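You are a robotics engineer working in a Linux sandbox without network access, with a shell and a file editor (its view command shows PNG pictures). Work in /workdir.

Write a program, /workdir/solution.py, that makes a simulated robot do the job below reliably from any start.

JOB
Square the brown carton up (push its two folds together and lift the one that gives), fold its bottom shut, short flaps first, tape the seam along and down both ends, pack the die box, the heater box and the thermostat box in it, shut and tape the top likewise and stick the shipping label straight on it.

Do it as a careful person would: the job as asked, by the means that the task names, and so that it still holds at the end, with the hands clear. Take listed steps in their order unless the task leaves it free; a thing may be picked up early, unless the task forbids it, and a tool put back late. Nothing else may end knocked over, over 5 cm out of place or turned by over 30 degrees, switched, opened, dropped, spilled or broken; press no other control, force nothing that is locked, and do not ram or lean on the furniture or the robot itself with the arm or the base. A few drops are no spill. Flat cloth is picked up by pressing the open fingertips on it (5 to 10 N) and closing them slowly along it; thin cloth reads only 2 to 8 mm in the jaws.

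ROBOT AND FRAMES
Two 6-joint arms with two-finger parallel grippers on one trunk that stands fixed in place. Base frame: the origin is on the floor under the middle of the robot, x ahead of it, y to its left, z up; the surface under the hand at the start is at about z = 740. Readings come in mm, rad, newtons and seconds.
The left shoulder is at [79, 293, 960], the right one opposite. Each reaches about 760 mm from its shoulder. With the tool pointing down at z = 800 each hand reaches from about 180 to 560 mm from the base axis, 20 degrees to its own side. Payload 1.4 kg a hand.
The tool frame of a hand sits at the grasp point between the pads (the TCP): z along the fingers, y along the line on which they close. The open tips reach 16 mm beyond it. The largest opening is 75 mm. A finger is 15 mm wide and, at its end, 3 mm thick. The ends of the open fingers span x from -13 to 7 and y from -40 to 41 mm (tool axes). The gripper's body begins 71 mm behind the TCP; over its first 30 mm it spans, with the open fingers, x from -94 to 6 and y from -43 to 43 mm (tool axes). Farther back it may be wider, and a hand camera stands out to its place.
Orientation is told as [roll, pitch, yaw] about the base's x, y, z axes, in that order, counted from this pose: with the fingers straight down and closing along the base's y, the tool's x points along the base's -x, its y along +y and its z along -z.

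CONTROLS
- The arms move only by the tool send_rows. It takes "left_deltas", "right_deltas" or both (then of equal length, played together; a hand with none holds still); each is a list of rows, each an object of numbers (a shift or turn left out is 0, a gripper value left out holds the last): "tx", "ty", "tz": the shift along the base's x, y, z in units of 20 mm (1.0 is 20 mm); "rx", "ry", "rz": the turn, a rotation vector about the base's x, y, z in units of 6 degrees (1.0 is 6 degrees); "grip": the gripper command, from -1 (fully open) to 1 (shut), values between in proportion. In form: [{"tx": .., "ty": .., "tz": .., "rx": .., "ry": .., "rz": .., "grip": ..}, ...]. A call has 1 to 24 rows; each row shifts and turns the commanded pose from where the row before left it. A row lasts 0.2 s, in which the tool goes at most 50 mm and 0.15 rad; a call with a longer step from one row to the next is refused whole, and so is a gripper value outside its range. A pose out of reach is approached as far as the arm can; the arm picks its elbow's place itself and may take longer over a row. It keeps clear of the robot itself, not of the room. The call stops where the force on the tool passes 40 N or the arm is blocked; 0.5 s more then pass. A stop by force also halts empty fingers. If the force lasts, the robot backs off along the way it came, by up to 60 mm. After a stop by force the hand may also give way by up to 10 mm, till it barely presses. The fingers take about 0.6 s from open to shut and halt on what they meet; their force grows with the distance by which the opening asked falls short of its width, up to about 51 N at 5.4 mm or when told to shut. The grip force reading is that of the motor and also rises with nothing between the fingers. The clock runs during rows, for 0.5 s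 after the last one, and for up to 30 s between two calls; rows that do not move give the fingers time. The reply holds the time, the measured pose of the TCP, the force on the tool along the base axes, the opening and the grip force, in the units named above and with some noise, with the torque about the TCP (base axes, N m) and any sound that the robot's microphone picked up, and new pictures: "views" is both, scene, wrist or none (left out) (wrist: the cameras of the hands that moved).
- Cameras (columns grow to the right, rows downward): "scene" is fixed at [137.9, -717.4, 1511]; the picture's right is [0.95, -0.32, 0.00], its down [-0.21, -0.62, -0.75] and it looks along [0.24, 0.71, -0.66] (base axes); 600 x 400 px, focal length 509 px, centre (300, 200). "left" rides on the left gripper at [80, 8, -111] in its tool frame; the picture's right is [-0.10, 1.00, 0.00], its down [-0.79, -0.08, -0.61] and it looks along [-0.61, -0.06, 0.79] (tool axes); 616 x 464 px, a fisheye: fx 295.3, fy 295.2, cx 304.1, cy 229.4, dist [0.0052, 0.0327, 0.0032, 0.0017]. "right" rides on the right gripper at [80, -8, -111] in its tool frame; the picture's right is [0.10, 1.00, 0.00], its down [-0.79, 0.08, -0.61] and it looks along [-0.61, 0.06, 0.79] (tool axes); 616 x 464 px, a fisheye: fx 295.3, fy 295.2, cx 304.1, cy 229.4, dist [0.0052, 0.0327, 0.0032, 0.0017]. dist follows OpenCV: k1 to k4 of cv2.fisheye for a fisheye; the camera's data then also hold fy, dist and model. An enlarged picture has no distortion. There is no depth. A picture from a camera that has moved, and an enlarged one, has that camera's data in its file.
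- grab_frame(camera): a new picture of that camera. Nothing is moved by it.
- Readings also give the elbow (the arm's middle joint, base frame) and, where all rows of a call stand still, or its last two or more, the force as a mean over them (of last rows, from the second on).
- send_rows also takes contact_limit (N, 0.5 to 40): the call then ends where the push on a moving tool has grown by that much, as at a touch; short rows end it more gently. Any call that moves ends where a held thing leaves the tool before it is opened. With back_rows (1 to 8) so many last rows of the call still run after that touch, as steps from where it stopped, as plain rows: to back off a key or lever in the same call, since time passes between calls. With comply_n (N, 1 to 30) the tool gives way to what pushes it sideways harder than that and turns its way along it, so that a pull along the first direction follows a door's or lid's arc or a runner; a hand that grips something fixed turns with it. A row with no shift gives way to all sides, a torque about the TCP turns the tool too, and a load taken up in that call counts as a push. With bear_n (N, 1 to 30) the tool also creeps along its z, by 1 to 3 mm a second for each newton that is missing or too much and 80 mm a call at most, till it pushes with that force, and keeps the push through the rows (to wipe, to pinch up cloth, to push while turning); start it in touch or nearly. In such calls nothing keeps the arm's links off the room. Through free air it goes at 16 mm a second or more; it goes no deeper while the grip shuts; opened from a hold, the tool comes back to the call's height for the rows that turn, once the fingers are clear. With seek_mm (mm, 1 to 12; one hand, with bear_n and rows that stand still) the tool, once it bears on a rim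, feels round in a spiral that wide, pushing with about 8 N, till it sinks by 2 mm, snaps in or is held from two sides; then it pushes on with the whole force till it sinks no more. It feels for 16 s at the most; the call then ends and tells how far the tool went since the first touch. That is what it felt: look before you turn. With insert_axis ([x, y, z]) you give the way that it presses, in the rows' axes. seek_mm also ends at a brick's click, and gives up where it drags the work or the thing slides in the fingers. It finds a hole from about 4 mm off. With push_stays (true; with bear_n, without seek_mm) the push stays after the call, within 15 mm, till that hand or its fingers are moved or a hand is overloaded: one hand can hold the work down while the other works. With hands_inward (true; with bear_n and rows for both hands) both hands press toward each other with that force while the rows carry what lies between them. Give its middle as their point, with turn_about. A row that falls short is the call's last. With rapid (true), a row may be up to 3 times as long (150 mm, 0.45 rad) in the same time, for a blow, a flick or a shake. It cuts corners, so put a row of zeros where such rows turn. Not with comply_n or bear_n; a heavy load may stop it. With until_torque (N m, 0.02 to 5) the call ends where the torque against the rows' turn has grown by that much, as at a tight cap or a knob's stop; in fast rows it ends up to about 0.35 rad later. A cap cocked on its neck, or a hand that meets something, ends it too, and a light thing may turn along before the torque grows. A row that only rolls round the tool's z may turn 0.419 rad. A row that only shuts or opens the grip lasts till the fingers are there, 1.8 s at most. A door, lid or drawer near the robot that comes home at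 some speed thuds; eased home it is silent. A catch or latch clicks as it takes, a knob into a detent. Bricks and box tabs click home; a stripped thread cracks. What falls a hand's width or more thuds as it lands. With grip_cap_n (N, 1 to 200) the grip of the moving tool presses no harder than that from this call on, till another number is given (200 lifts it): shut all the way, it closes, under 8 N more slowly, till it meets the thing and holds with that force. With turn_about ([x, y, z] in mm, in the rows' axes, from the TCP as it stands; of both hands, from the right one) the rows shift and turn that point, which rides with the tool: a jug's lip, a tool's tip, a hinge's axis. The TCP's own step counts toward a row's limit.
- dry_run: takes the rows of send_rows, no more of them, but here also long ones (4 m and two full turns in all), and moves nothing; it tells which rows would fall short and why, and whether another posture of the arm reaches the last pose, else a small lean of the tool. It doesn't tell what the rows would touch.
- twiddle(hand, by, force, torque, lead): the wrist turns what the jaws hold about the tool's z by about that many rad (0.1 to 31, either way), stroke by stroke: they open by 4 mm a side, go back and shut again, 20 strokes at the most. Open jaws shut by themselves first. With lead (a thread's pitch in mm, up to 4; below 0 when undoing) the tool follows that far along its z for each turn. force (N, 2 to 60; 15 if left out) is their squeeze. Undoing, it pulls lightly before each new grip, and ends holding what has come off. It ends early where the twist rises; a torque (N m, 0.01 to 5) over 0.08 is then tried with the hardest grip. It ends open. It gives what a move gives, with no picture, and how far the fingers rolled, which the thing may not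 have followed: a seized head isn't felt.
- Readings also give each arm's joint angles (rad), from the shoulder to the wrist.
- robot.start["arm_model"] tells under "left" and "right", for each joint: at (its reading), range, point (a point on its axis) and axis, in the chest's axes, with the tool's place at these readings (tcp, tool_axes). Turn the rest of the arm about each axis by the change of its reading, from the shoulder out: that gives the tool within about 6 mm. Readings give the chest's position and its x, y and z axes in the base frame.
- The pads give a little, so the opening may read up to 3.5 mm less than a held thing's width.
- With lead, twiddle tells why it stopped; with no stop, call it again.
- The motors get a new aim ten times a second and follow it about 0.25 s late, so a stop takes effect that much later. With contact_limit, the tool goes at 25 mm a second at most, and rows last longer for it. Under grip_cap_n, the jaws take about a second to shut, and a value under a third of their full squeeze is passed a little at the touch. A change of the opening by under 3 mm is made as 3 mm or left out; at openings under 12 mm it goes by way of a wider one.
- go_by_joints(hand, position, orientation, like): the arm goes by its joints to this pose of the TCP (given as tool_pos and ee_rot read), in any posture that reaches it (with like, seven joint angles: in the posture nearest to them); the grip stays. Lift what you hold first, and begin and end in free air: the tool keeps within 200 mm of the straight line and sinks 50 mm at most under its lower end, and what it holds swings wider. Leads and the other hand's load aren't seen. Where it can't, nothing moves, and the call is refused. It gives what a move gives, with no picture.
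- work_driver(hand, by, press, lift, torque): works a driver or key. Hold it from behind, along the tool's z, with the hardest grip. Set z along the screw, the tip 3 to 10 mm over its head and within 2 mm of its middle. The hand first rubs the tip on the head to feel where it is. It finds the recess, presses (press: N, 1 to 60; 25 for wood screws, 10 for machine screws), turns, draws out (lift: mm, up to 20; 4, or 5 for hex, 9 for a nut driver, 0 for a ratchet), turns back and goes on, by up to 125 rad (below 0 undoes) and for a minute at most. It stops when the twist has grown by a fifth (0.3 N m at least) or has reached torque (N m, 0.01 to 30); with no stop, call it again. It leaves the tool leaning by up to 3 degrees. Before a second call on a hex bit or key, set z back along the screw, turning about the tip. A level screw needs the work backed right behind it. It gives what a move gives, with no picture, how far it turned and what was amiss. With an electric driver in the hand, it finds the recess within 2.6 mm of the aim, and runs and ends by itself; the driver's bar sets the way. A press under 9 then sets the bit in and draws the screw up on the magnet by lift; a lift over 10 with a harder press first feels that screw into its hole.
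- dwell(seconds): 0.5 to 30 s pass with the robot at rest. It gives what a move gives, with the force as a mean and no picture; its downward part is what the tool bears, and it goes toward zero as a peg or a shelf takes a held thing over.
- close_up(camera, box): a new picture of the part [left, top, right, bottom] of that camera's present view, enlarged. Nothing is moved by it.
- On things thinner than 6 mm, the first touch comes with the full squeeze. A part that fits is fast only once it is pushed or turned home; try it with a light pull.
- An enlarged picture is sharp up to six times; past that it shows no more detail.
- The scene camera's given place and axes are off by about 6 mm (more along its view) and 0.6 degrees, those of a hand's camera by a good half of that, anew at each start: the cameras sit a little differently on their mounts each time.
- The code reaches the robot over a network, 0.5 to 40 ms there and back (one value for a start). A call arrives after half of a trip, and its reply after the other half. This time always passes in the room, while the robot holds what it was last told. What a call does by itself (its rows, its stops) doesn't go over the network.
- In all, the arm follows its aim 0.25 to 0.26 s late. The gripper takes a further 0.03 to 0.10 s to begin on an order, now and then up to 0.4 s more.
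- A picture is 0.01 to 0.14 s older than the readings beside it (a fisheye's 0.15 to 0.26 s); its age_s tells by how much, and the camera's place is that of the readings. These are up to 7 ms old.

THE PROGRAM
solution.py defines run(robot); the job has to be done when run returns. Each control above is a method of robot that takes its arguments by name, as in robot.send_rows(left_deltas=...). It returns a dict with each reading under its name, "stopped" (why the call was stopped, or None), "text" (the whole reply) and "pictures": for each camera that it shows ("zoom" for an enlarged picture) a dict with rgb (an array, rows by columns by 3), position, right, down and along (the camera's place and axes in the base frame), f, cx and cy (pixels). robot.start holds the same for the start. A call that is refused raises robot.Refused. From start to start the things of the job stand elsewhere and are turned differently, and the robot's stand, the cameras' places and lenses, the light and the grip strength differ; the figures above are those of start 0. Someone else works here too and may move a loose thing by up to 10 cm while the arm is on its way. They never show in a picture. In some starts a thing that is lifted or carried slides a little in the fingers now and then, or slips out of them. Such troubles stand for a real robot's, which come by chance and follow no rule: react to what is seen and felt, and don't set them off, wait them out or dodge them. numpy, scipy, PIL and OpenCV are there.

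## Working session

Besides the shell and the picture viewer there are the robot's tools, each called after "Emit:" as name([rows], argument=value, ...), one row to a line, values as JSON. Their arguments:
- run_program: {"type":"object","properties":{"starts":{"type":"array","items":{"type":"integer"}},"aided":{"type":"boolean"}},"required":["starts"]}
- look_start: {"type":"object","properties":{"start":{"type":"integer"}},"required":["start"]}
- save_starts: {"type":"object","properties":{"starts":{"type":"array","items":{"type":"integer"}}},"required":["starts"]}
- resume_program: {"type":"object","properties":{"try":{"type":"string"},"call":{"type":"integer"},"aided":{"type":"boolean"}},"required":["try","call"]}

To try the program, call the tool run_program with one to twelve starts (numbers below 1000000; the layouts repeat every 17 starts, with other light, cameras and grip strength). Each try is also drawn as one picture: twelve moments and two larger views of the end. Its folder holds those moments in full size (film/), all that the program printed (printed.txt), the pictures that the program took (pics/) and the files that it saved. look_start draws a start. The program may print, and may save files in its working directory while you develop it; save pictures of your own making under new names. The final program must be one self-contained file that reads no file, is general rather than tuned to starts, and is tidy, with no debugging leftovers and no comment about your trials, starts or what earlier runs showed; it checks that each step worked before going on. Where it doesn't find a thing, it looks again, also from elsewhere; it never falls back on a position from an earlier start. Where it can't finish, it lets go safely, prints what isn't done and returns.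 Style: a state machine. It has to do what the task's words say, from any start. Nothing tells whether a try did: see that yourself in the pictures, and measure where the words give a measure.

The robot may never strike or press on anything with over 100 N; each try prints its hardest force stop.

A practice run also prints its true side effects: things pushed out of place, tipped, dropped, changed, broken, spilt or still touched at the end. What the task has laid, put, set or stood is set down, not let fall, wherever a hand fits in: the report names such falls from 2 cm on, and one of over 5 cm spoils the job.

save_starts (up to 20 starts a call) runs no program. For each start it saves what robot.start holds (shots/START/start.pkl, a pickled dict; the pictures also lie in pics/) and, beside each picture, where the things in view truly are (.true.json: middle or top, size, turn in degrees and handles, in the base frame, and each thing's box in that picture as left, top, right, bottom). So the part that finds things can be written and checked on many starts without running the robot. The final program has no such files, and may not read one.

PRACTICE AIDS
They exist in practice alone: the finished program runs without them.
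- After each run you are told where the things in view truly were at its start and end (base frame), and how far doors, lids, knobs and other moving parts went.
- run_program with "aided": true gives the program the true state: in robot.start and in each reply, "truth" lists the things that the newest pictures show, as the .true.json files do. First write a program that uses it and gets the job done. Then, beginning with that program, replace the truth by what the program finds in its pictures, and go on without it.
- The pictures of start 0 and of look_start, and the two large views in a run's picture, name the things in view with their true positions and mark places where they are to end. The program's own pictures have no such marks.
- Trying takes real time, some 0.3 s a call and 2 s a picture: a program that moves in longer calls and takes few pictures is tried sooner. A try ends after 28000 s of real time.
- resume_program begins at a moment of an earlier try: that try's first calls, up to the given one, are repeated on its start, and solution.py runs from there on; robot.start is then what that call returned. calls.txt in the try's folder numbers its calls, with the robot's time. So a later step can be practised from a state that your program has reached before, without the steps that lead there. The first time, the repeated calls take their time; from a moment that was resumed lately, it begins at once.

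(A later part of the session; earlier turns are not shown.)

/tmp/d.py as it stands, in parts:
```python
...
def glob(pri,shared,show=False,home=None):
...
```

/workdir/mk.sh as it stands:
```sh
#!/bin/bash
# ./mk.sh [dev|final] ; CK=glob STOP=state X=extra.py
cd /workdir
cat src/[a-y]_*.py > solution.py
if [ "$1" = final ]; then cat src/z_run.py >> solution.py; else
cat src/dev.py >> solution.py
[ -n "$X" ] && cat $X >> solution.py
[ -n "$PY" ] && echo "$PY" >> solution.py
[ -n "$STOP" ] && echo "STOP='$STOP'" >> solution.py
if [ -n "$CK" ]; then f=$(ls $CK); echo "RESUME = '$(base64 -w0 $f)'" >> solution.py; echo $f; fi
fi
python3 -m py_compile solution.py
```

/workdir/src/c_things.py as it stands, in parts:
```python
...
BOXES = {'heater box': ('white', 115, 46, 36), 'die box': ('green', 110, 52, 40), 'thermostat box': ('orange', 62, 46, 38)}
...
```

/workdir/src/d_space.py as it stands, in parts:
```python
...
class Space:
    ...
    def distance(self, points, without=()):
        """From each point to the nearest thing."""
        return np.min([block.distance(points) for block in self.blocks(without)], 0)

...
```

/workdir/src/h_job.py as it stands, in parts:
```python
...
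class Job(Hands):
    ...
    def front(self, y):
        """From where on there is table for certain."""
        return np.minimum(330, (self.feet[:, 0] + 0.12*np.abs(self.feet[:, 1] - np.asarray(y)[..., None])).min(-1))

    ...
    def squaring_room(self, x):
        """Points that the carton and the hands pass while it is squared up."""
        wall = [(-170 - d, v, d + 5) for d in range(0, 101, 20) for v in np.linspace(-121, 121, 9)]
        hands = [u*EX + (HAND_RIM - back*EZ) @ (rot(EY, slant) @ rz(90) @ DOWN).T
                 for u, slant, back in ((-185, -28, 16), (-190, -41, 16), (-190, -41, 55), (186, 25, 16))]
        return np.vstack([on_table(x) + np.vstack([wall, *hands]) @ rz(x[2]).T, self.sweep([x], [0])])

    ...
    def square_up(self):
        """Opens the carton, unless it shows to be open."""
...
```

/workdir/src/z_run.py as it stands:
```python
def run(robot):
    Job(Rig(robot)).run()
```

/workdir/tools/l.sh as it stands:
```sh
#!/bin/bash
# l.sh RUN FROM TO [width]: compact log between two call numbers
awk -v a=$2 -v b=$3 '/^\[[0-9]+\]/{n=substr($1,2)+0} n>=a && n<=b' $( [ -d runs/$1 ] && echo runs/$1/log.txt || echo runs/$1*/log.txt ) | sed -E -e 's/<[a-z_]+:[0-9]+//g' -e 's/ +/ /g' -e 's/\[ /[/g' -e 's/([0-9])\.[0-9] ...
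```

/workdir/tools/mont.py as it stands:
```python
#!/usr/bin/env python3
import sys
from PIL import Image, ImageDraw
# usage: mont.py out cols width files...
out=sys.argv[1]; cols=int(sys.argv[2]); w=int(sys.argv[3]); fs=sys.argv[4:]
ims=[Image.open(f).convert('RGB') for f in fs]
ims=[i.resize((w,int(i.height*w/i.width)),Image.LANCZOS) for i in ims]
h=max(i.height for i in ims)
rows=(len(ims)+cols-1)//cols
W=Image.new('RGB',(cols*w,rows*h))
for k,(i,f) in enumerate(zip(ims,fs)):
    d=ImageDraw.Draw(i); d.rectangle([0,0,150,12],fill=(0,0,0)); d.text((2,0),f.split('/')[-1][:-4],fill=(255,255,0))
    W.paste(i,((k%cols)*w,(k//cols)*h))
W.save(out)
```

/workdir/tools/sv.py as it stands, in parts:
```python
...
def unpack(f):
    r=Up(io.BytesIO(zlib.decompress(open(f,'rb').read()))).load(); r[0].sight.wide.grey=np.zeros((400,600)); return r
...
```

```bash
cd /workdir; python - <<'E'
exec(open('/workdir/tools/sv.py').read())
for s in (16,9,15,6):
    f=sorted(glob.glob(f'/workdir/runs/089_start{s}/ck_*square_up.pkl'))[0]; job,_=unpack(f); print(s,f[-20:],job.flat_place,job.bench,job.packing_place, job.space.distance(job.squaring_room(job.flat_place),['carton',*BOXES]).min().round(), job.things['label feeder'].x.round(), job.space.things['leaflet'].x.round(), job.front(-120).round())
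E
tools/l.sh 089_start16 60 135 165 | grep -vE "RECHECK|pic#.*(left|right)" | cut -c1-165 | awk '/=== square_up/{f=1} f' | head -50
```

```text
16 k_0059_square_up.pkl [ 360. -215.  -82.] [ 385. -125.] [368.3 -80.9] 20.0 [450. 163. -82.] [ 625. -265.  -93.] 221.0
9 k_0046_square_up.pkl [ 360. -215.  -82.] [ 385. -125.] [ 367.3 -100.5] 7.0 [ 465.   97. -101.] [ 685. -260.  -87.] 213.0
15 k_0048_square_up.pkl [ 360. -140.  -82.] [ 385. -125.] [368.5 -80.9] 11.0 [480. 169. -88.] [700. -50. -93.] 230.0
6 k_0034_square_up.pkl [400. -65. -90.] [ 415. -125.] [397.5 -55.4] 29.0 [573. 275. -52.] [ 815. -100.  -93.] 330.0
=== square_up call 69 t122
[70] t124 back_off:1534 | l [342 -66 838] e[-1 -4 -3] r1 F[-1 0 -2] g0 | r [338 -428 855] e[0 3 1] r1 F[0 0 -2] g0
 REALIGN {'right', 'left'}
[73] t128 make_way:728<square_up | r [534 -320 1077] e[0 1 3] r0 F[0 -1 -2] g0
[74] pic#20 scene C[350,-182,742]y-88t0
 LOCATE carton x=[347 -253 -88 2 0 0 0 0] err=[-4 -1 0]
[75] pic#21 scene C[350,-182,742]y-88t0
 LOCATE carton x=[347 -253 -88 2 0 0 0 0] err=[-4 -1 0]
[76] t132 clamp:1294 | l [344 -69 815] e[2 -4 5 ] r1 F[1 -1 1] g0 | r [352 -439 808] e[-1 1 -2 ] r0 F[0 0 0] g0
[79] t134 clamp:1296 | l [341 -70 765] e[0 1 0] r0 F[0 1 1] g0 | r [354 -435 765] e[1 0 0] r0 F[0 -1 2] g0
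[80] t135 clamp:1298 | l [342 -71 741] e[0 0 7] r0 F[1 3 8] g0 | r [352 -434 742] e[-1 1 8 ] r0 F[0 -2 9] g0
[81] t138 clamp:1301 | l [342 -70 742] e[0 1 0] r0 F[1 1 3] g0 | r [354 -412 746] e[2 -7 0] r2 F[2 -3 -1] g0
[82] t139 clamp:1302 | l [343 -73 744] e[0 -1 2] r1 F[2 5 3] g0 | r [347 -410 746] e[-4 3 0] r1 F[-1 -4 0] g0
[83] t140 clamp:1311 | l [343 -77 745] e[2 -2 -7] r0 F[3 4 -3] g0 | r [353 -414 753] e[-5 2 -3] r1 F[-1 -7 0] g0
[84] t142 clamp:1311 | l [337 -55 745] e[0 -2 -7] r0 F[3 5 -2] g0 | r [375 -390 757] e[-2 2 0] r1 F[-3 -7 0] g0
[85] t143 clamp:1311 | l [335 -46 742] e[-1 0 0 ] r1 F[1 1 7] g0 | r [385 -387 745] e[1 -2 -1 ] r1 F[0 0 2] g0
[86] t144 clamp:1312 | l [335 -40 744] e[0 -5 0] r1 F[3 -3 0] g0 | r [389 -398 749] e[3 -3 0] r1 F[-3 3 1] g0
[87] t146 clamp:1313 | l [334 -30 809] e[0 -1 -2] r1 F[-1 0 -1] g0 | r [388 -404 816] e[1 -2 0] r1 F[-1 0 -2] g0
[88] t148 make_way:728<shift_car | r [582 -512 1055] e[-1 0 -2] r1 F[0 -1 -2] g0
[89] pic#24 scene C[352,-147,742]y-81t0
 LOCATE carton x=[358 -218 -81 2 0 0 0 0] err=[-5 -2 0 ]
[90] t152 touch_folds:1819 | l [330 -38 809] e[0 0 0] r0 F[3 -3 -1] g0 | r [387 -401 811] e[1 0 1] r1 F[-1 1 0] g0
[94] t154 touch_folds:1821 | l [327 -37 762] e[0 0 0] r0 F[-2 1 1] g0
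[95] t155 touch_folds:1821 | r [382 -400 759] e[0 0 -2] r0 F[2 -1 -1] g0
[96] t156 touch_folds:1821 | r [382 -400 760] e[-1 1 -1] r0 F[2 -1 -2] g0
[96] t156 touch_folds:1821 | l [328 -37 761] e[0 0 0] r0 F[-2 1 1] g0 | r [382 -400 760] e[-1 1 -1] r0 F[2 -1 -2] g0
[97] t158 touch_folds:1822 | l [328 -38 742] e[0 -1 8] r0 F[-1 4 8] g0 | r [384 -403 741] e[0 -1 8] r0 F[1 0 9] g0
[98] t158 touch_folds:1825 | l [328 -38 743] e[0 0 0] r1 F[0 0 3] g0
[100] t161 touch_folds:1827 | r [383 -400 750] e[0 0 0] r0 F[2 -2 -1] g0
[101] t162 touch_folds:1827 | r [384 -401 750] e[1 0 0] r0 F[3 -2 -1] g0
[102] t163 touch_folds:1827 | r [382 -400 751] e[0 0 0 ] r0 F[-1 -1 0] g0
[103] t165 touch_folds:1828 | r [386 -374 751] e[8 -11 0] r3 F[3 -5 0] g0
[104] t167 lift_fold:1851 | l [328 -39 743] e[0 0 1] r1 F[0 4 4] g0 | r [386 -372 752] e[0 1 1] r0 F[-1 -5 0] g0
[105] t168 lift_fold:1851 | l [329 -41 745] e[0 -2 2] r1 F[-2 12 5] g0 | r [385 -370 752] e[0 4 1] r1 F[0 -12 0] g0
[106] t169 lift_fold:1855 | l [329 -40 745] e[0 -2 3 ] r1 F[-1 12 4] g0 | r [384 -368 768] e[-1 4 3 ] r1 F[2 -13 0] g0
[107] t170 lift_fold:1855 | l [329 -40 745] e[0 -1 3 ] r1 F[-2 11 3] g0 | r [384 -364 786] e[-1 5 4] r1 F[2 -15 0] g0
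[108] t171 lift_fold:1855 | l [329 -40 744] e[0 -1 2] r1 F[-1 7 1] g0 | r [382 -356 811] e[-1 5 6] r2 F[2 -10 1] g0
[109] t172 lift_fold:1859 | l [328 -37 743] e[0 1 0] r1 F[-1 0 3] g0 | r [382 -357 811] e[-1 3 6] r1 F[1 -4 -1] g0
[110] t174 lift_fold:1859 | l [328 -37 742] e[0 1 0] r1 F[1 -1 4] g0 | r [384 -350 833] e[3 -8 -2] r2 F[0 -5 0] g0
[111] t175 lift_fold:1859 | l [328 -37 742] e[0 1 0] r1 F[2 0 4] g0 | r [378 -322 858] e[1 -6 -1] r2 F[4 -5 0] g0
[112] t177 lift_fold:1859 | l [328 -37 742] e[0 1 0] r1 F[1 -2 3] g0 | r [373 -287 877] e[0 -4 0] r1 F[4 -3 1] g0
[113] t178 lift_fold:1859 | l [328 -37 742] e[0 1 0] r1 F[0 -3 2] g0 | r [367 -250 886] e[0 -1 1] r0 F[3 -4 1] g0
[114] t180 lift_fold:1859 | l [328 -35 741] e[0 3 0] r1 F[0 1 10] g0 | r [362 -212 885] e[1 0 1] r1 F[4 -2 1] g0
[115] t183 overbend:1871 | r [365 -232 888] e[1 -7 18] r2 F[-1 -1 4] g0
[116] t187 overbend:1872 | l [297 160 915] e[0 0 2 ] r0 F[0 -1 -2] g0
[117] t190 swing:1870 | r [348 -118 820] e[1 -2 2] r1 F[-1 -2 1] g0
[119] t215 swing:1870 | r [369 -259 871] e[1 1 3] r1 F[3 2 0] g0
[120] t216 overbend:1876 | r [372 -278 931] e[1 0 3] r1 F[0 0 -2] g0
=== square_up call 120 t216
[121] pic#27 scene C[344,-39,742]y-83t0 lw=30
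```

```bash
cd /workdir; tools/l.sh 089_start16 59 69 185 | grep -vE "RECHECK|pic#.*(left|right)" | tail -12; tools/l.sh 089_start16 121 140 185 | grep -vE "RECHECK|pic#.*(left|right)" | head -22; echo; tools/l.sh 089_start9 46 202 175 | grep -vE "RECHECK|pic#.*(left|right)|make_way|clamp:129[46]|clamp:131[23]|touch_folds:18(19|21|27)|back_off|REALIGN" | head -90; cat runs/089_start{9,16}/off.txt
```

```text
 LOCATE carton x=[346 -262 -90 2 0 0 0 0] err=?
[61] pic#17 scene C[350,-191,742]y-90t0
 LOCATE carton x=[346 -262 -90 2 0 0 0 0] err=?
[62] t113 clamp:1294 | l [344 -71 811] e[0 2 1] r1 F[-3 4 0] g0 | r [342 -447 804] e[-5 3 -6] r1 F[0 0 2] g0
[65] t114 clamp:1296 | l [344 -78 763] e[-1 1 -2] r1 F[0 1 1] g0 | r [344 -445 765] e[-2 -1 0] r0 F[0 -1 2] g0
[66] t116 clamp:1298 | l [346 -81 741] e[1 0 7] r0 F[0 2 8] g0 | r [345 -443 742] e[-2 1 7] r0 F[-2 -1 10] g0
[67] t119 clamp:1301 | l [346 -80 742] e[1 0 0] r0 F[1 0 5] g0 | r [350 -423 747] e[2 -9 1] r2 F[2 -3 -2] g0
[68] t120 clamp:1302 | l [346 -83 744] e[1 -3 1] r1 F[1 7 2] g0 | r [346 -420 747] e[-1 1 1] r1 F[-1 -5 0] g0
[69] TEXT ['stopped in row 4 (left hand): the arm was blocked (hand on something outside); the commanded pose is now the measured one']
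[69] t122 clamp:1311 | l [344 -81 744] e[0 0 0] r0 F[0 1 0] g0 | r [355 -423 755] e[0 0 0] r0 F[0 -2 0] g0
TROUBLE the left and right hand was stopped: stopped in row 4 (left hand): the arm was blocked (hand on something outside); the commanded pose is now the measured one ['square_up:1795',
=== square_up call 69 t122
[121] pic#27 scene C[344,-39,742]y-83t0 lw=30
 LOCATE carton x=[347 -100 -83 30 0 0 0 0] err=[-4 -1 0]
[122] t220 touch_folds:1819 | l [325 72 807] e[0 0 -2] r1 F[1 2 2] g0 | r [369 -276 873] e[-1 -1 -2] r1 F[-4 2 0] g0
[126] t222 touch_folds:1821 | l [319 74 766] e[-4 2 4 ] r1 F[-8 4 14] g0 | r [368 -274 827] e[0 0 -1] r0 F[-2 1 -1] g0
[127] t223 touch_folds:1821 | l [319 74 766] e[-4 2 3] r1 F[-10 5 17] g0
[128] t224 touch_folds:1821 | l [320 74 765] e[-3 2 3] r1 F[-11 7 20] g0
[128] t224 touch_folds:1821 | l [320 74 765] e[-3 2 3] r1 F[-11 7 20] g0 | r [368 -274 827] e[0 0 -1] r0 F[-2 1 1] g0
[129] TEXT ['stopped in row 4 (left hand): the force on the tool passed its limit at 50 N (the readings are from after the stop); the commanded pose is now the measured one']
[129] t226 touch_folds:1822 | l [320 74 767] e[0 0 0] r0 F[-4 1 8] g0 | r [366 -274 812] e[0 0 0] r0 F[-1 1 -1] g0
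TROUBLE the left and right hand was stopped: stopped in row 4 (left hand): the force on the tool passed its limit at 50 N (the readings are from after the stop); the commanded pose is n
=== square_up call 129 t226
[130] t228 back_off:1534 | l [337 111 843] e[22 -8 -12] r5 F[0 -1 -2] g0 | r [376 -318 912] e[3 -1 9] r1 F[0 0 -2] g0
 REALIGN {'right', 'left'}
[133] pic#30 scene C[344,-39,742]y-83t0 lw=30
 LOCATE carton x=[347 -100 -83 30 0 0 0 0] err=[-4 -1 0]
[134] t231 touch_folds:1819 | l [328 70 804] e[2 -1 -6] r0 F[-3 2 1] g0 | r [374 -275 876] e[4 0 0] r1 F[3 -1 0] g0
[138] t234 touch_folds:1821 | l [319 75 766] e[-5 2 3] r1 F[-8 5 21] g0
[139] t235 touch_folds:1821 | l [319 75 765] e[-5 2 3] r1 F[-11 6 20] g0
[140] t236 touch_folds:1821 | l [320 75 765] e[-4 2 3] r1 F[-13 7 21] g0
[140] t236 touch_folds:1821 | l [320 75 765] e[-4 2 3] r1 F[-13 7 21] g0 | r [369 -274 828] e[0 0 0] r0 F[0 0 1] g0

[46] t78 leave:1518<make_room: | l [415 235 835] e[-2 1 -5] r1 F[0 0 -2] g75
=== make_room call 46 t78
=== square_up call 46 t78
[47] pic#14 scene C[420,-150,742]y-98t0
 LOCATE carton x=[406 -220 -98 2 0 0 0 0] err=[-4 0 0]
[48] pic#15 scene C[420,-150,742]y-98t0
 LOCATE carton x=[406 -220 -98 2 0 0 0 0] err=[-4 0 0]
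[54] t90 clamp:1298 | l [431 -39 740] e[0 0 6] r1 F[0 2 7] g0 | r [378 -400 741] e[-1 0 6] r0 F[-2 -1 8] g0
[55] t92 clamp:1301 | l [431 -38 741] e[-1 1 0] r1 F[1 -2 3] g0 | r [386 -381 745] e[1 -10 1] r3 F[1 -4 0] g0
[56] t93 clamp:1302 | l [431 -42 742] e[-1 -2 1] r0 F[1 7 3] g0 | r [384 -379 746] e[1 0 1] r1 F[-2 -6 0] g0
[57] TEXT ['stopped in row 5 (left hand): the arm was blocked (hand on something outside); the commanded pose is now the measured one']
[57] t95 clamp:1311 | l [412 -43 742] e[0 0 0] r0 F[-1 0 0] g0 | r [382 -387 753] e[0 0 0] r0 F[-1 0 0] g0
TROUBLE the left and right hand was stopped: stopped in row 5 (left hand): the arm was blocked (hand on something outside); the commanded pose is now the measured one ['square
=== square_up call 57 t95
[61] pic#18 scene C[405,-145,742]y-96t0
 LOCATE carton x=[394 -215 -96 2 0 0 0 0] err=[-4 0 0]
[62] pic#19 scene C[405,-145,742]y-96t0
 LOCATE carton x=[394 -215 -96 2 0 0 0 0] err=[-4 0 0 ]
[67] t105 clamp:1298 | l [412 -34 740] e[0 0 5] r0 F[0 3 5] g0 | r [374 -395 741] e[-2 1 7] r1 F[-2 -1 9] g0
[68] t107 clamp:1301 | l [411 -34 741] e[0 0 1 ] r0 F[4 -2 4] g0 | r [380 -376 746] e[1 -9 0] r2 F[1 -2 -2] g0
[69] t108 clamp:1302 | l [411 -37 741] e[-1 -3 1] r1 F[0 8 2] g0 | r [376 -373 746] e[-2 1 1] r1 F[-2 -5 0] g0
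[70] t110 clamp:1311 | l [397 -45 744] e[1 -1 -6] r1 F[4 4 -2] g0 | r [376 -382 754] e[-1 4 -1] r2 F[-2 -7 0] g0
[71] TEXT ['stopped in row 7 (left hand): the arm was blocked (hand on something outside); the commanded pose is now the measured one']
[71] t112 clamp:1311 | l [352 -41 742] e[0 0 0] r0 F[-1 1 0] g0 | r [380 -383 755] e[0 0 0] r0 F[-1 -2 0] g0
TROUBLE the left and right hand was stopped: stopped in row 7 (left hand): the arm was blocked (hand on something outside); the commanded pose is now the measured one ['square
=== square_up call 71 t112
[75] pic#22 scene C[365,-141,742]y-85t0
 LOCATE carton x=[367 -211 -85 2 0 0 0 0] err=[-3 0 0]
[76] pic#23 scene C[365,-141,742]y-85t0
 LOCATE carton x=[367 -211 -85 2 0 0 0 0] err=[-3 0 0]
[84] t124 touch_folds:1822 | l [353 -31 758] e[2 -1 25 ] r1 F[-10 6 19] g0 | r [381 -396 740] e[0 0 6] r0 F[0 -1 8] g0
[85] t125 touch_folds:1825 | l [353 -28 759] e[0 2 1] r1 F[-2 -1 3] g0
[88] t130 touch_folds:1828 | r [381 -360 748] e[2 -2 0] r1 F[3 -2 -1] g0
[89] t131 lift_fold:1851 | l [352 -29 759] e[0 2 1] r1 F[-1 1 2] g0 | r [366 -329 758] e[-15 31 9] r9 F[-3 1 1] g0
TROUBLE the fingers slip over the fold ['square_up:1802', 'lift_fold:1854']
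=== square_up call 89 t131
[91] pic#26 scene C[363,-103,742]y-86t0
 LOCATE carton x=[363 -172 -87 3 0 0 0 0] err=[-3 0 0]
[92] pic#27 scene C[363,-103,742]y-86t0
 LOCATE carton x=[364 -173 -86 2 0 0 0 0] err=[-3 0 0]
[97] t140 clamp:1298 | l [352 8 741] e[0 0 7 ] r0 F[0 2 8] g0 | r [374 -353 741] e[-1 1 6] r1 F[-1 -2 11] g0
[98] t142 clamp:1301 | l [352 9 742] e[0 0 0] r0 F[1 0 2] g0 | r [377 -336 745] e[4 -11 0] r3 F[1 -4 -1] g0
[99] t144 clamp:1302 | l [353 7 743] e[0 -2 1] r0 F[0 8 1] g0 | r [374 -334 745] e[0 -1 0] r1 F[-2 -6 0] g0
[100] t145 clamp:1311 | l [355 -10 754] e[5 0 1] r1 F[-2 11 1] g0 | r [374 -350 753] e[-2 1 -3] r1 F[-2 -6 -1] g0
[101] t146 clamp:1311 | l [342 -34 752] e[2 3 0] r1 F[-3 11 1] g0 | r [378 -373 754] e[-4 3 -2 ] r1 F[-2 -7 0] g0
[102] t148 clamp:1311 | l [331 -39 744] e[-5 6 2] r2 F[-2 3 3] g0 | r [380 -384 742] e[-3 0 -3] r1 F[-2 0 4] g0
[105] pic#30 scene C[350,-142,742]y-83t0
 LOCATE carton x=[356 -212 -83 2 0 0 0 0] err=[-3 0 0]
[110] t155 touch_folds:1822 | l [330 -33 742] e[-1 0 8] r1 F[-1 3 8] g0 | r [376 -398 740] e[-2 0 7] r1 F[-1 1 6] g0
[111] t156 touch_folds:1825 | l [330 -32 742] e[0 0 0] r0 F[3 -3 4] g0
[114] t161 touch_folds:1828 | r [377 -371 747] e[5 -13 0 ] r3 F[2 -6 0] g0
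[115] t162 lift_fold:1851 | l [331 -33 743] e[0 0 1] r0 F[2 2 5] g0 | r [377 -370 745] e[0 1 -1] r0 F[-1 -6 0] g0
[116] t163 lift_fold:1851 | l [332 -34 744] e[1 -1 2] r1 F[0 11 6] g0 | r [374 -368 746] e[-3 3 0] r1 F[0 -14 1] g0
[117] t164 lift_fold:1855 | l [332 -34 745] e[1 -1 2] r1 F[1 10 5] g0 | r [375 -367 763] e[-2 2 1 ] r1 F[2 -14 -2] g0
[118] t165 lift_fold:1855 | l [332 -34 745] e[1 -1 2] r1 F[1 10 3] g0 | r [375 -366 778] e[-2 0 0] r1 F[3 -15 0] g0
[119] t167 lift_fold:1855 | l [331 -34 744] e[1 0 2] r0 F[2 5 4] g0 | r [378 -364 800] e[1 -5 -1] r2 F[2 -13 0] g0
[120] t168 lift_fold:1856 | l [331 -33 744] e[0 0 2] r0 F[0 6 3] g0 | r [373 -368 770] e[-4 0 -1] r1 F[1 -12 2] g0
[121] t170 lift_fold:1856 | l [331 -33 743] e[0 0 1] r0 F[1 2 4] g0 | r [374 -369 745] e[-3 2 -2] r1 F[0 -9 2] g0
[122] t170 lift_fold:1856 | l [330 -32 742] e[0 1 0] r0 F[2 -2 4] g0 | r [375 -372 744] e[-1 -1 -3] r1 F[0 -1 1] g0
TROUBLE the carton doesn't open ['square_up:1802', 'lift_fold:1858']
=== square_up call 122 t170
[124] pic#33 scene C[350,-132,742]y-82t0
 LOCATE carton x=[355 -201 -83 3 0 0 0 0] err=[-3 0 0]
[125] pic#34 scene C[350,-132,742]y-82t0
 LOCATE carton x=[355 -202 -83 2 0 0 0 0] err=[-3 0 0]
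[131] t180 clamp:1298 | l [330 -20 741] e[-1 0 7] r0 F[0 2 9] g0 | r [378 -381 741] e[0 1 6] r0 F[-1 0 9] g0
[132] t182 clamp:1301 | l [331 -20 742] e[-1 1 0] r0 F[1 -1 1] g0 | r [381 -360 746] e[5 -8 1] r2 F[1 -3 -1] g0
[133] t184 clamp:1302 | l [331 -22 743] e[0 -1 1] r0 F[0 6 2] g0 | r [373 -359 744] e[-3 0 0] r1 F[-1 -6 1] g0
[134] t185 clamp:1311 | l [338 -32 752] e[3 2 -1 ] r1 F[-2 10 -1] g0 | r [375 -369 752] e[-4 4 -4 ] r2 F[0 -7 -2] g0
[135] t186 clamp:1311 | l [339 -41 752] e[2 2 0] r1 F[-4 10 1] g0 | r [378 -377 754] e[-4 4 -1] r1 F[-1 -5 0] g0
[136] t188 clamp:1311 | l [333 -41 742] e[-3 5 0] r1 F[0 4 6] g0 | r [383 -384 744] e[0 0 0] r1 F[1 1 1] g0
[139] pic#37 scene C[351,-141,742]y-83t0
 LOCATE carton x=[357 -211 -83 2 0 0 0 0] err=[-3 0 0 ]
[147] t197 touch_folds:1822 | l [334 -34 742] e[0 -2 9] r0 F[-2 4 7] g0 | r [376 -396 740] e[-1 1 7] r0 F[0 0 7] g0
[148] t198 touch_folds:1825 | l [334 -33 743] e[0 0 0] r1 F[-1 0 4] g0
[153] t205 touch_folds:1828 | r [381 -372 748] e[7 -12 0] r3 F[2 -6 0] g0
[154] t206 lift_fold:1851 | l [334 -34 743] e[0 0 0] r1 F[-1 4 2] g0 | r [381 -371 747] e[0 1 -1 ] r0 F[-2 -7 1] g0
[155] t207 lift_fold:1851 | l [335 -35 745] e[1 -1 2] r1 F[-1 13 6] g0 | r [380 -368 747] e[-1 4 -1] r1 F[0 -13 0] g0
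[156] t208 lift_fold:1855 | l [336 -35 745] e[1 -1 2] r1 F[-2 11 2] g0 | r [381 -367 764] e[0 3 0] r0 F[2 -16 0] g0
[157] t210 lift_fold:1855 | l [336 -35 745] e[1 -1 2] r1 F[-2 12 2] g0 | r [380 -366 779] e[0 1 0] r0 F[2 -14 -1] g0
[158] t211 lift_fold:1855 | l [335 -34 744] e[0 0 2 ] r1 F[-1 6 2] g0 | r [382 -364 801] e[2 -4 -2 ] r2 F[2 -12 0] g0
[159] t212 lift_fold:1856 | l [335 -34 744] e[0 0 1] r1 F[-1 8 2] g0 | r [378 -368 771] e[-3 1 -1] r1 F[0 -12 2] g0
[160] t214 lift_fold:1856 | l [334 -33 743] e[0 0 0] r1 F[0 3 3] g0 | r [378 -370 747] e[-3 2 -1] r1 F[0 -8 1] g0
[161] t215 lift_fold:1856 | l [334 -32 742] e[0 1 0] r1 F[-1 -1 3] g0 | r [379 -373 746] e[-2 0 -2] r0 F[-1 -1 1] g0
TROUBLE the carton doesn't open ['square_up:1802', 'lift_fold:1858']
=== square_up call 161 t215
[163] pic#40 scene C[351,-133,742]y-83t0
 LOCATE carton x=[356 -203 -83 3 0 0 0 0] err=[-4 0 0]
[164] pic#41 scene C[351,-133,742]y-83t0
 LOCATE carton x=[357 -203 -83 2 0 0 0 0] err=[-3 0 0]
57 left clamp:1311 74 13 1.5 1
70 left clamp:1311 66 12 5.8 0
71 left clamp:1311 72 14 1.2 1
100 left clamp:1311 50 9 11.0 0
101 left clamp:1311 54 10 11.1 0
116 right lift_fold:1851 83 21 13.6 0
117 left lift_fold:1855 51 10 11.3 0
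117 right lift_fold:1855 80 19 14.4 0
118 left lift_fold:1855 54 11 10.6 0
118 right lift_fold:1855 78 18 15.5 0
119 right lift_fold:1855 61 14 12.7 0
120 right lift_fold:1856 60 15 12.5 0
134 left clamp:1311 53 10 10.2 0
135 left clamp:1311 50 9 10.8 0
155 left lift_fold:1851 63 12 14.4 0
155 right lift_fold:1851 82 21 13.4 0
156 left lift_fold:1855 65 12 11.8 0
156 right lift_fold:1855 79 19 15.8 0
157 left lift_fold:1855 68 13 12.1 0
157 right lift_fold:1855 77 18 14.4 0
158 right lift_fold:1855 60 14 12.0 0
159 right lift_fold:1856 59 14 11.7 0
172 left clamp:1311 56 10 10.1 0
173 left clamp:1311 51 9 11.5 0
191 right lift_fold:1851 82 21 13.0 0
192 left lift_fold:1855 52 10 9.4 0
192 right lift_fold:1855 77 18 15.2 0
193 left lift_fold:1855 54 11 10.5 0
193 right lift_fold:1855 73 17 13.1 0
202 left overbend:1872 221 15 2.5 0
69 left clamp:1311 69 13 1.5 1
83 left clamp:1311 64 12 5.9 0
84 left clamp:1311 65 13 6.0 0
105 left lift_fold:1851 62 12 12.9 0
105 right lift_fold:1851 80 21 12.2 0
106 left lift_fold:1855 64 12 12.8 0
106 right lift_fold:1855 78 18 13.6 0
107 left lift_fold:1855 67 13 11.9 0
107 right lift_fold:1855 73 17 15.3 0
129 left touch_folds:1822 53 5 8.4 0
141 left touch_folds:1822 54 6 9.9 0
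161 left touch_folds:1822 56 5 10.5 0
173 left touch_folds:1822 56 3 10.6 0
```

```bash
cd /workdir; n=$(grep -n "TROUBLE" runs/089_start15/log.txt | head -1 | cut -d: -f1); sed -n "$((n-44)),$((n))p" runs/089_start15/log.txt | sed -E -e 's/<[a-z_]+:[0-9]+//g' -e 's/ +/ /g' -e 's/\[ /[/g' -e 's/([0-9])\.[0-9]+/\1/g' -e 's/\. / /g' -e 's/\.\]/]/g' | grep -vE "pic#.*(left|right)|RECHECK" | cut -c1-170 | tail -24; grep -E "^===|LOCATE carton" runs/089_start15/log.txt | sed -E 's/\. +/ /g; s/ +/ /g; s/0 0 0 0\.\]//' | cut -c1-50 | awk '/^===/{printf "\n%s ",$2; next} {gsub(/LOCATE carton x=\[ ?/,""); printf "(%s %s %s) ",$1,$2,$3}' | tail -32 | head -28
```

```text
[680] t1095 clamp:1296 | l [437 -42 813] e[-0 0 2] r0 F[1 0 1] g0 | r [339 -203 810] e[-1 0 -0] r0 F[0 -1 1] g0
[681] t1097 clamp:1304 | l [426 -57 810] e[-0 2 -0] r0 F[0 1 0] g0 | r [354 -188 811] e[3 -1 1 ] r1 F[1 -1 -1] g0
[682] t1100 clamp:1311 | l [434 -65 806] e[-3 8 -4] r1 F[-3 4 1] g0 | r [342 -181 809] e[9 -4 -0] r2 F[0 -2 3] g0
[683] t1101 clamp:1312 | l [451 -59 813] e[-0 -0 -0] r0 F[-5 2 0] g0 | r [317 -189 813] e[-1 2 -0] r1 F[2 1 -1] g0
[684] t1102 clamp:1313 | l [456 -56 903] e[0 -1 3] r1 F[-1 1 -2] g0 | r [316 -194 902] e[1 2 2] r1 F[1 1 -1] g0
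[685] t1104 make_way:728<shift_car | r [417 -146 1067] e[0 -1 2 ] r1 F[0 -1 -1] g0
[686] pic#165 scene C[427,-65,792]y-33t90 fb=90 ft=90 kb=90 kt=90 lb=90 lt=90 lw=89 rt=90
 LOCATE carton x=[389 -124 -212 91 0 0 0 0] err=[1 1 0]
[687] t1107 clamp:1294 | l [443 -40 896] e[0 -0 -3] r0 F[4 -1 1] g0 | r [333 -208 898] e[-2 -0 -2] r1 F[-1 0 -0] g0
[690] t1109 clamp:1296 | l [438 -44 812] e[-1 0 1] r0 F[1 -1 1] g0 | r [338 -204 808] e[-1 -0 -1] r1 F[0 -1 2] g0
[691] t1110 clamp:1304 | l [429 -59 810] e[0 2 -0] r0 F[2 1 0] g0 | r [354 -188 813] e[4 -1 2] r1 F[0 -2 -1] g0
[692] t1113 clamp:1311 | l [435 -64 807] e[-2 8 -3] r1 F[-3 4 1] g0 | r [339 -179 809] e[6 -1 -1] r2 F[-0 -1 2] g0
[693] t1114 clamp:1312 | l [451 -58 814] e[-0 0 0] r0 F[-4 2 -0] g0 | r [317 -188 813] e[-1 3 0] r1 F[2 1 -2] g0
[694] t1116 clamp:1313 | l [455 -54 901] e[-0 0 1] r0 F[-2 0 -1] g0 | r [315 -194 904] e[1 1 3] r1 F[2 2 -1] g0
[695] t1118 make_way:728<shift_car | r [416 -143 1067] e[-0 1 1] r1 F[1 -2 -1] g0
[696] pic#168 scene C[427,-63,792]y-33t90 fb=90 ft=90 kb=90 kt=90 lb=90 lt=90 lw=89 rt=90
 LOCATE carton x=[389 -122 -213 91 0 0 0 0] err=[0 1 0]
[697] t1121 clamp:1294 | l [445 -38 901] e[2 0 0] r1 F[4 -2 0] g0 | r [333 -205 898] e[-2 0 -1] r1 F[0 0 2] g0
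[700] t1123 clamp:1296 | l [437 -43 812] e[-2 0 1] r0 F[1 1 1] g0 | r [339 -202 810] e[0 -0 0] r0 F[0 -2 2] g0
[701] t1124 clamp:1304 | l [428 -58 810] e[-0 1 0] r0 F[2 0 0] g0 | r [353 -187 811] e[3 -2 1] r1 F[0 -2 -1] g0
[702] t1127 clamp:1311 | l [438 -68 809] e[0 4 -0] r1 F[-0 2 1] g0 | r [340 -181 809] e[6 -3 -0] r2 F[-1 -0 2] g0
[703] t1128 clamp:1312 | l [452 -59 813] e[0 -0 0] r0 F[-5 2 0] g0 | r [315 -189 811] e[-3 2 -1] r1 F[1 1 -1] g0
[704] t1130 clamp:1313 | l [456 -56 900] e[0 -1 0] r1 F[-2 1 -2] g0 | r [317 -194 902] e[2 1 1] r1 F[-0 1 -2] g0
TROUBLE the carton doesn't go where it should ['tape_end:1933', 'shift_carton:1365']
crease_short_flaps (385 -128 -87) 
fold_long_flap (385 -126 -88) (386 -124 -46) 
fold_long_flap (392 -121 -47) 
tape_end (390 -128 -46) 
check_tape (390 -128 -46) 
tape_end (390 -128 -46) (384 -128 -136) (388 -126 -220) (385 -123 -226) 
check_tape (385 -124 -226) 
tip_over (385 -124 -226) (385 -124 -226) (384 -124 -269) (383 -128 -88) 
stand_up (383 -128 -89) (386 -123 -90) 
find_box (385 -124 -90) 
ready_box 
find_box (386 -123 -90) 
pack (386 -123 -90) (369 -80 -136) 
find_box (370 -88 -132) 
pack (369 -88 -132) (368 -78 -135) 
find_box (366 -73 -134) 
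pack (365 -73 -134) 
find_box 
fold_short_flap (365 -73 -134) (392 -122 -91) 
fold_short_flap (392 -123 -91) 
crease_short_flaps (392 -123 -91) 
fold_long_flap (392 -123 -91) (392 -124 -48) 
fold_long_flap (392 -124 -48) 
tape_end (393 -124 -48) 
check_tape (393 -123 -48) 
tape_end (393 -124 -48) (396 -128 -137) (396 -130 -214) (392 -124 -213) (389 -123 -211) (389 -124 -212) (389 -122 -213) 
tape_end (389 -124 -214) (387 -123 -212) (387 -122 -212) (389 -122 -213) (390 -122 -214) (388 -122 -214) (390 -122 -214) 
tape_end (391 -122 -215) (390 -122 -214) (389 -123 -213) (390 -122 -213) (389 -122 -213) (390 -123 -214) (390 -123 -214) 
```

```bash
cd /workdir; CK='runs/089_start16/ck_0069_square_up*' STOP=stand_up PY="MAXT=1; SNAP=('overbend','swing','lift_fold:1859')" ./mk.sh; grep -c . solution.py
```

```text
runs/089_start16/ck_0069_square_up.pkl
1980
```

Emit:
resume_program(try="089_start16", call=69, aided=true)

```text
start 16: the program ran to its end; ended at 142 s after 15 calls; force stops 0; side effects: sc carton right is still touched; sc carton left is still touched; picture: runs/090_start16/film.png
truly, at the start (base frame, mm): brown carton middle [350.0, -191.0, 742.0], turned -90.0 degrees; die box middle [265.0, 36.0, 760.0], turned 179.0 degrees; brown carton inside top [306.0, -191.0, 813.0], turned -90.0 degrees; heater box middle [318.0, 165.0, 758.0], turned -80.0 degrees; thermostat box middle [375.0, -19.0, 759.0], turned -168.0 degrees; shipping label middle [455.0, 161.0, 815.0], turned -82.0 degrees; brown carton left bottom flap middle [268.0, -161.0, 748.0], turned to 0.0 degrees (shut 90.0, open 0.0); brown carton left wall middle [350.0, -161.0, 748.0], turned to 2.0 degrees (shut 90.0, open 0.0); brown carton front bottom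 flap middle [264.0, -191.0, 742.0], turned to 0.0 degrees (shut 90.0, open 0.0); label feeder middle [480.0, 165.0, 777.0], turned -82.0 degrees; brown carton left top flap middle [433.0, -160.0, 748.0], turned to 0.0 degrees (shut 90.0, open 0.0); brown carton front top flap middle [437.0, -190.0, 742.0], turned to 0.0 degrees (shut 90.0, open 0.0); brown carton back bottom flap middle [265.0, -331.0, 751.0], turned to 0.0 degrees (shut 90.0, open 0.0); brown carton back wall middle [351.0, -331.0, 751.0], turned to 178.0 degrees (shut 90.0, open 0.0); brown carton right bottom flap middle [269.0, -361.0, 744.0], turned to -0.0 degrees (shut 90.0, open 0.0); brown carton right wall middle [351.0, -361.0, 744.0], turned to 2.0 degrees (shut 90.0, open 0.0)
truly, at the end (base frame, mm): brown carton middle [353.0, -152.0, 745.0], turned -83.0 degrees; die box middle [408.0, 299.0, 760.0], turned -180.0 degrees; brown carton inside top [308.0, -155.0, 817.0], turned -83.0 degrees; heater box middle [318.0, 165.0, 758.0], turned -80.0 degrees; shipping label middle [455.0, 161.0, 815.0], turned -82.0 degrees; brown carton left wall middle [349.0, -122.0, 750.0], turned to 2.0 degrees (shut 90.0, open 0.0); brown carton right wall middle [374.0, -320.0, 753.0], turned to 2.0 degrees (shut 90.0, open 0.0); brown carton back wall middle [370.0, -290.0, 758.0], turned to 178.0 degrees (shut 90.0, open 0.0); brown carton right bottom flap middle [292.0, -330.0, 753.0], turned to -0.1 degrees (shut 90.0, open 0.0); brown carton left top flap middle [431.0, -111.0, 751.0], turned to 0.0 degrees (shut 90.0, open 0.0); brown carton left bottom flap middle [267.0, -132.0, 750.0], turned to 0.0 degrees (shut 90.0, open 0.0); brown carton right top flap middle [455.0, -310.0, 753.0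], turned to 0.0 degrees (shut 90.0, open 0.0); brown carton back bottom flap middle [284.0, -301.0, 758.0], turned to 0.1 degrees (shut 90.0, open 0.0); brown carton front top flap middle [438.0, -141.0, 745.0], turned to 0.1 degrees (shut 90.0, open 0.0); brown carton front bottom flap middle [267.0, -162.0, 745.0], turned to 0.0 degrees (shut 90.0, open 0.0); brown carton back top flap middle [456.0, -279.0, 759.0], turned to 0.0 degrees (shut 90.0, open 0.0)
truly, parts that move: brown carton left bottom flap turns from 90 (shut) to 0 (open) degrees: 0 at the start, 0 to 0 on the way, 0 at the end; brown carton left wall turns from 90 (shut) to 0 (open) degrees: 2 at the start, 2 to 2 on the way, 2 at the end; brown carton front bottom flap turns from 90 (shut) to 0 (open) degrees: 0 at the start, 0 to 0 on the way, 0 at the end; brown carton left top flap turns from 90 (shut) to 0 (open) degrees: 0 at the start, 0 to 0 on the way, 0 at the end; brown carton front top flap turns from 90 (shut) to 0 (open) degrees: 0 at the start, 0 to 0.1 on the way, 0.1 at the end; brown carton back bottom flap turns from 90 (shut) to 0 (open) degrees: 0 at the start, 0 to 0.1 on the way, 0.1 at the end; brown carton back wall turns from 90 (shut) to 0 (open) degrees: 178 at the start, 178 to 178 on the way, 178 at the end; brown carton right bottom flap turns from 90 (shut) to 0 (open) degrees: -0 at the start, -0.1 to -0 on the way, -0.1 at the end
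square up: the left and right hand was stopped: stopped in row 4 (left hand): the arm was blocked (hand on something outside); the commanded pose is now the measured one
Not done: square the carton up, fold the bottom shut, tape the bottom, pack the boxes, shut the top, tape the top, stick the label on straight, put the tape gun back
calls 84 t 142
```

```bash
cd /workdir; ls runs/089_start16/film; grep -hE "overbend:18[0-9]+ \| r|swing:" runs/08[0-9]_start*/log.txt | sed -E -e 's/<[a-z_]+:[0-9]+//g' -e 's/ +/ /g' -e 's/\[ /[/g' -e 's/([0-9])\.[0-9]+/\1/g' | head -0; for d in runs/08[0-9]_start*; do echo -n "${d:5}: "; grep -E "overbend:|swing:" $d/log.txt | grep "| r" | head -2 | sed -E -e 's/.*\| r//' -e 's/ +/ /g' -e 's/\[ /[/g' -e 's/([0-9])\.[0-9]+/\1/g' -e 's/g0//' | tr '\n' ' '; grep -A3 "overbend" $d/log.txt | grep -o "lw=[0-9]*" | head -1; echo; done | grep "e\["; python tools/mont.py /tmp/m.png 3 520 $(ls runs/089_start16/film/* | sed -n '8,10p')
```

```text
00_0s.png
01_17s.png
02_39s.png
03_58s.png
04_74s.png
05_92s.png
06_113s.png
07_135s.png
08_160s.png
09_190s.png
10_235s.png
11_266s.png
080_start0:  [351 -175 886] e[4 -2 16] r3 F[-4 -0 12]   [351 -90 848] e[4 -26 29] r8 F[-3 -6 11]  lw=83
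080_start10:  [388 -180 887] e[2 -4 18] r3 F[-3 -0 11]   [387 -89 848] e[1 -21 31] r7 F[-4 -5 10]  lw=80
080_start12:  [388 -146 887] e[6 5 17] r3 F[-3 -1 9]   [386 -64 849] e[2 -21 31] r6 F[-4 -6 8]  lw=81
080_start2:  [386 -129 887] e[5 3 16] r3 F[-3 -0 8]   [383 -45 849] e[3 -21 30] r6 F[-3 -6 8]  lw=81
083_start12:  [376 -147 887] e[4 -1 17] r3 F[-3 0 11]   [372 -60 849] e[1 -23 31] r6 F[-3 -5 10]  lw=81
083_start2:  [387 -130 887] e[3 1 17] r2 F[-3 -0 9]   [389 -43 849] e[4 -20 30] r5 F[-3 -5 9]  lw=81
083_start6:  [409 -126 888] e[8 7 18] r3 F[-3 0 10]   [408 -48 851] e[3 -23 34] r7 F[-3 -5 9]  lw=81
083_start8:  [396 -130 885] e[3 0 18] r3 F[-2 -0 8]   [395 -42 846] e[3 -20 31] r5 F[-4 -6 8]  lw=80
084_start3:  [364 -174 887] e[5 -3 20] r3 F[-4 -1 13]   [360 -84 830] e[2 -21 14] r5 F[-3 -6 6]  lw=92
084_start4:  [359 -199 888] e[-1 -10 18] r3 F[-1 -0 10]   [373 -104 849] e[-2 -23 31] r7 F[-3 -4 10]  lw=82
084_start5:  [379 -160 888] e[1 -1 17] r3 F[-5 0 13]   [382 -72 850] e[3 -22 31 ] r6 F[-3 -5 8]  lw=78
084_start9:  [353 -232 885] e[7 -1 16] r3 F[-4 1 13]   [362 -150 846] e[1 -26 29] r8 F[-4 -5 12]  lw=83
085_start13:  [405 -132 888] e[5 4 17] r3 F[-2 -1 10]   [402 -51 851] e[2 -22 32] r6 F[-3 -5 9]  lw=80
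085_start14:  [383 -143 886] e[4 -0 19] r3 F[-4 -1 11]   [383 -58 847] e[6 -24 32] r7 F[-2 -6 8]  lw=82
085_start15:  [382 -161 887] e[6 -3 19] r4 F[-2 -0 10]   [379 -74 848] e[5 -25 32] r8 F[-2 -6 10]  lw=83
085_start16:  [381 -227 886] e[2 -7 16] r3 F[-2 0 10]   [383 -136 847] e[4 -25 29] r8 F[-5 -6 12]  lw=81
089_start15:  [364 -150 888] e[3 -7 20] r4 F[-3 -2 12]   [352 -65 848] e[6 -28 32] r9 F[-3 -5 12]  lw=84
089_start16:  [365 -232 888] e[1 -7 18] r2 F[-1 -1 4]   [348 -118 820] e[1 -2 2] r1 F[-1 -2 1]  lw=30
089_start6:  [403 -52 890] e[4 0 23] r3 F[-3 -2 7]   [415 44 850] e[4 -24 41] r8 F[-2 -2 17]  lw=92
089_start9:  [369 -227 887] e[3 -8 20 ] r3 F[-1 -1 7]  grep: runs/081_start12/log.txt: No such file or directory
grep: runs/081_start12/log.txt: No such file or directory
```

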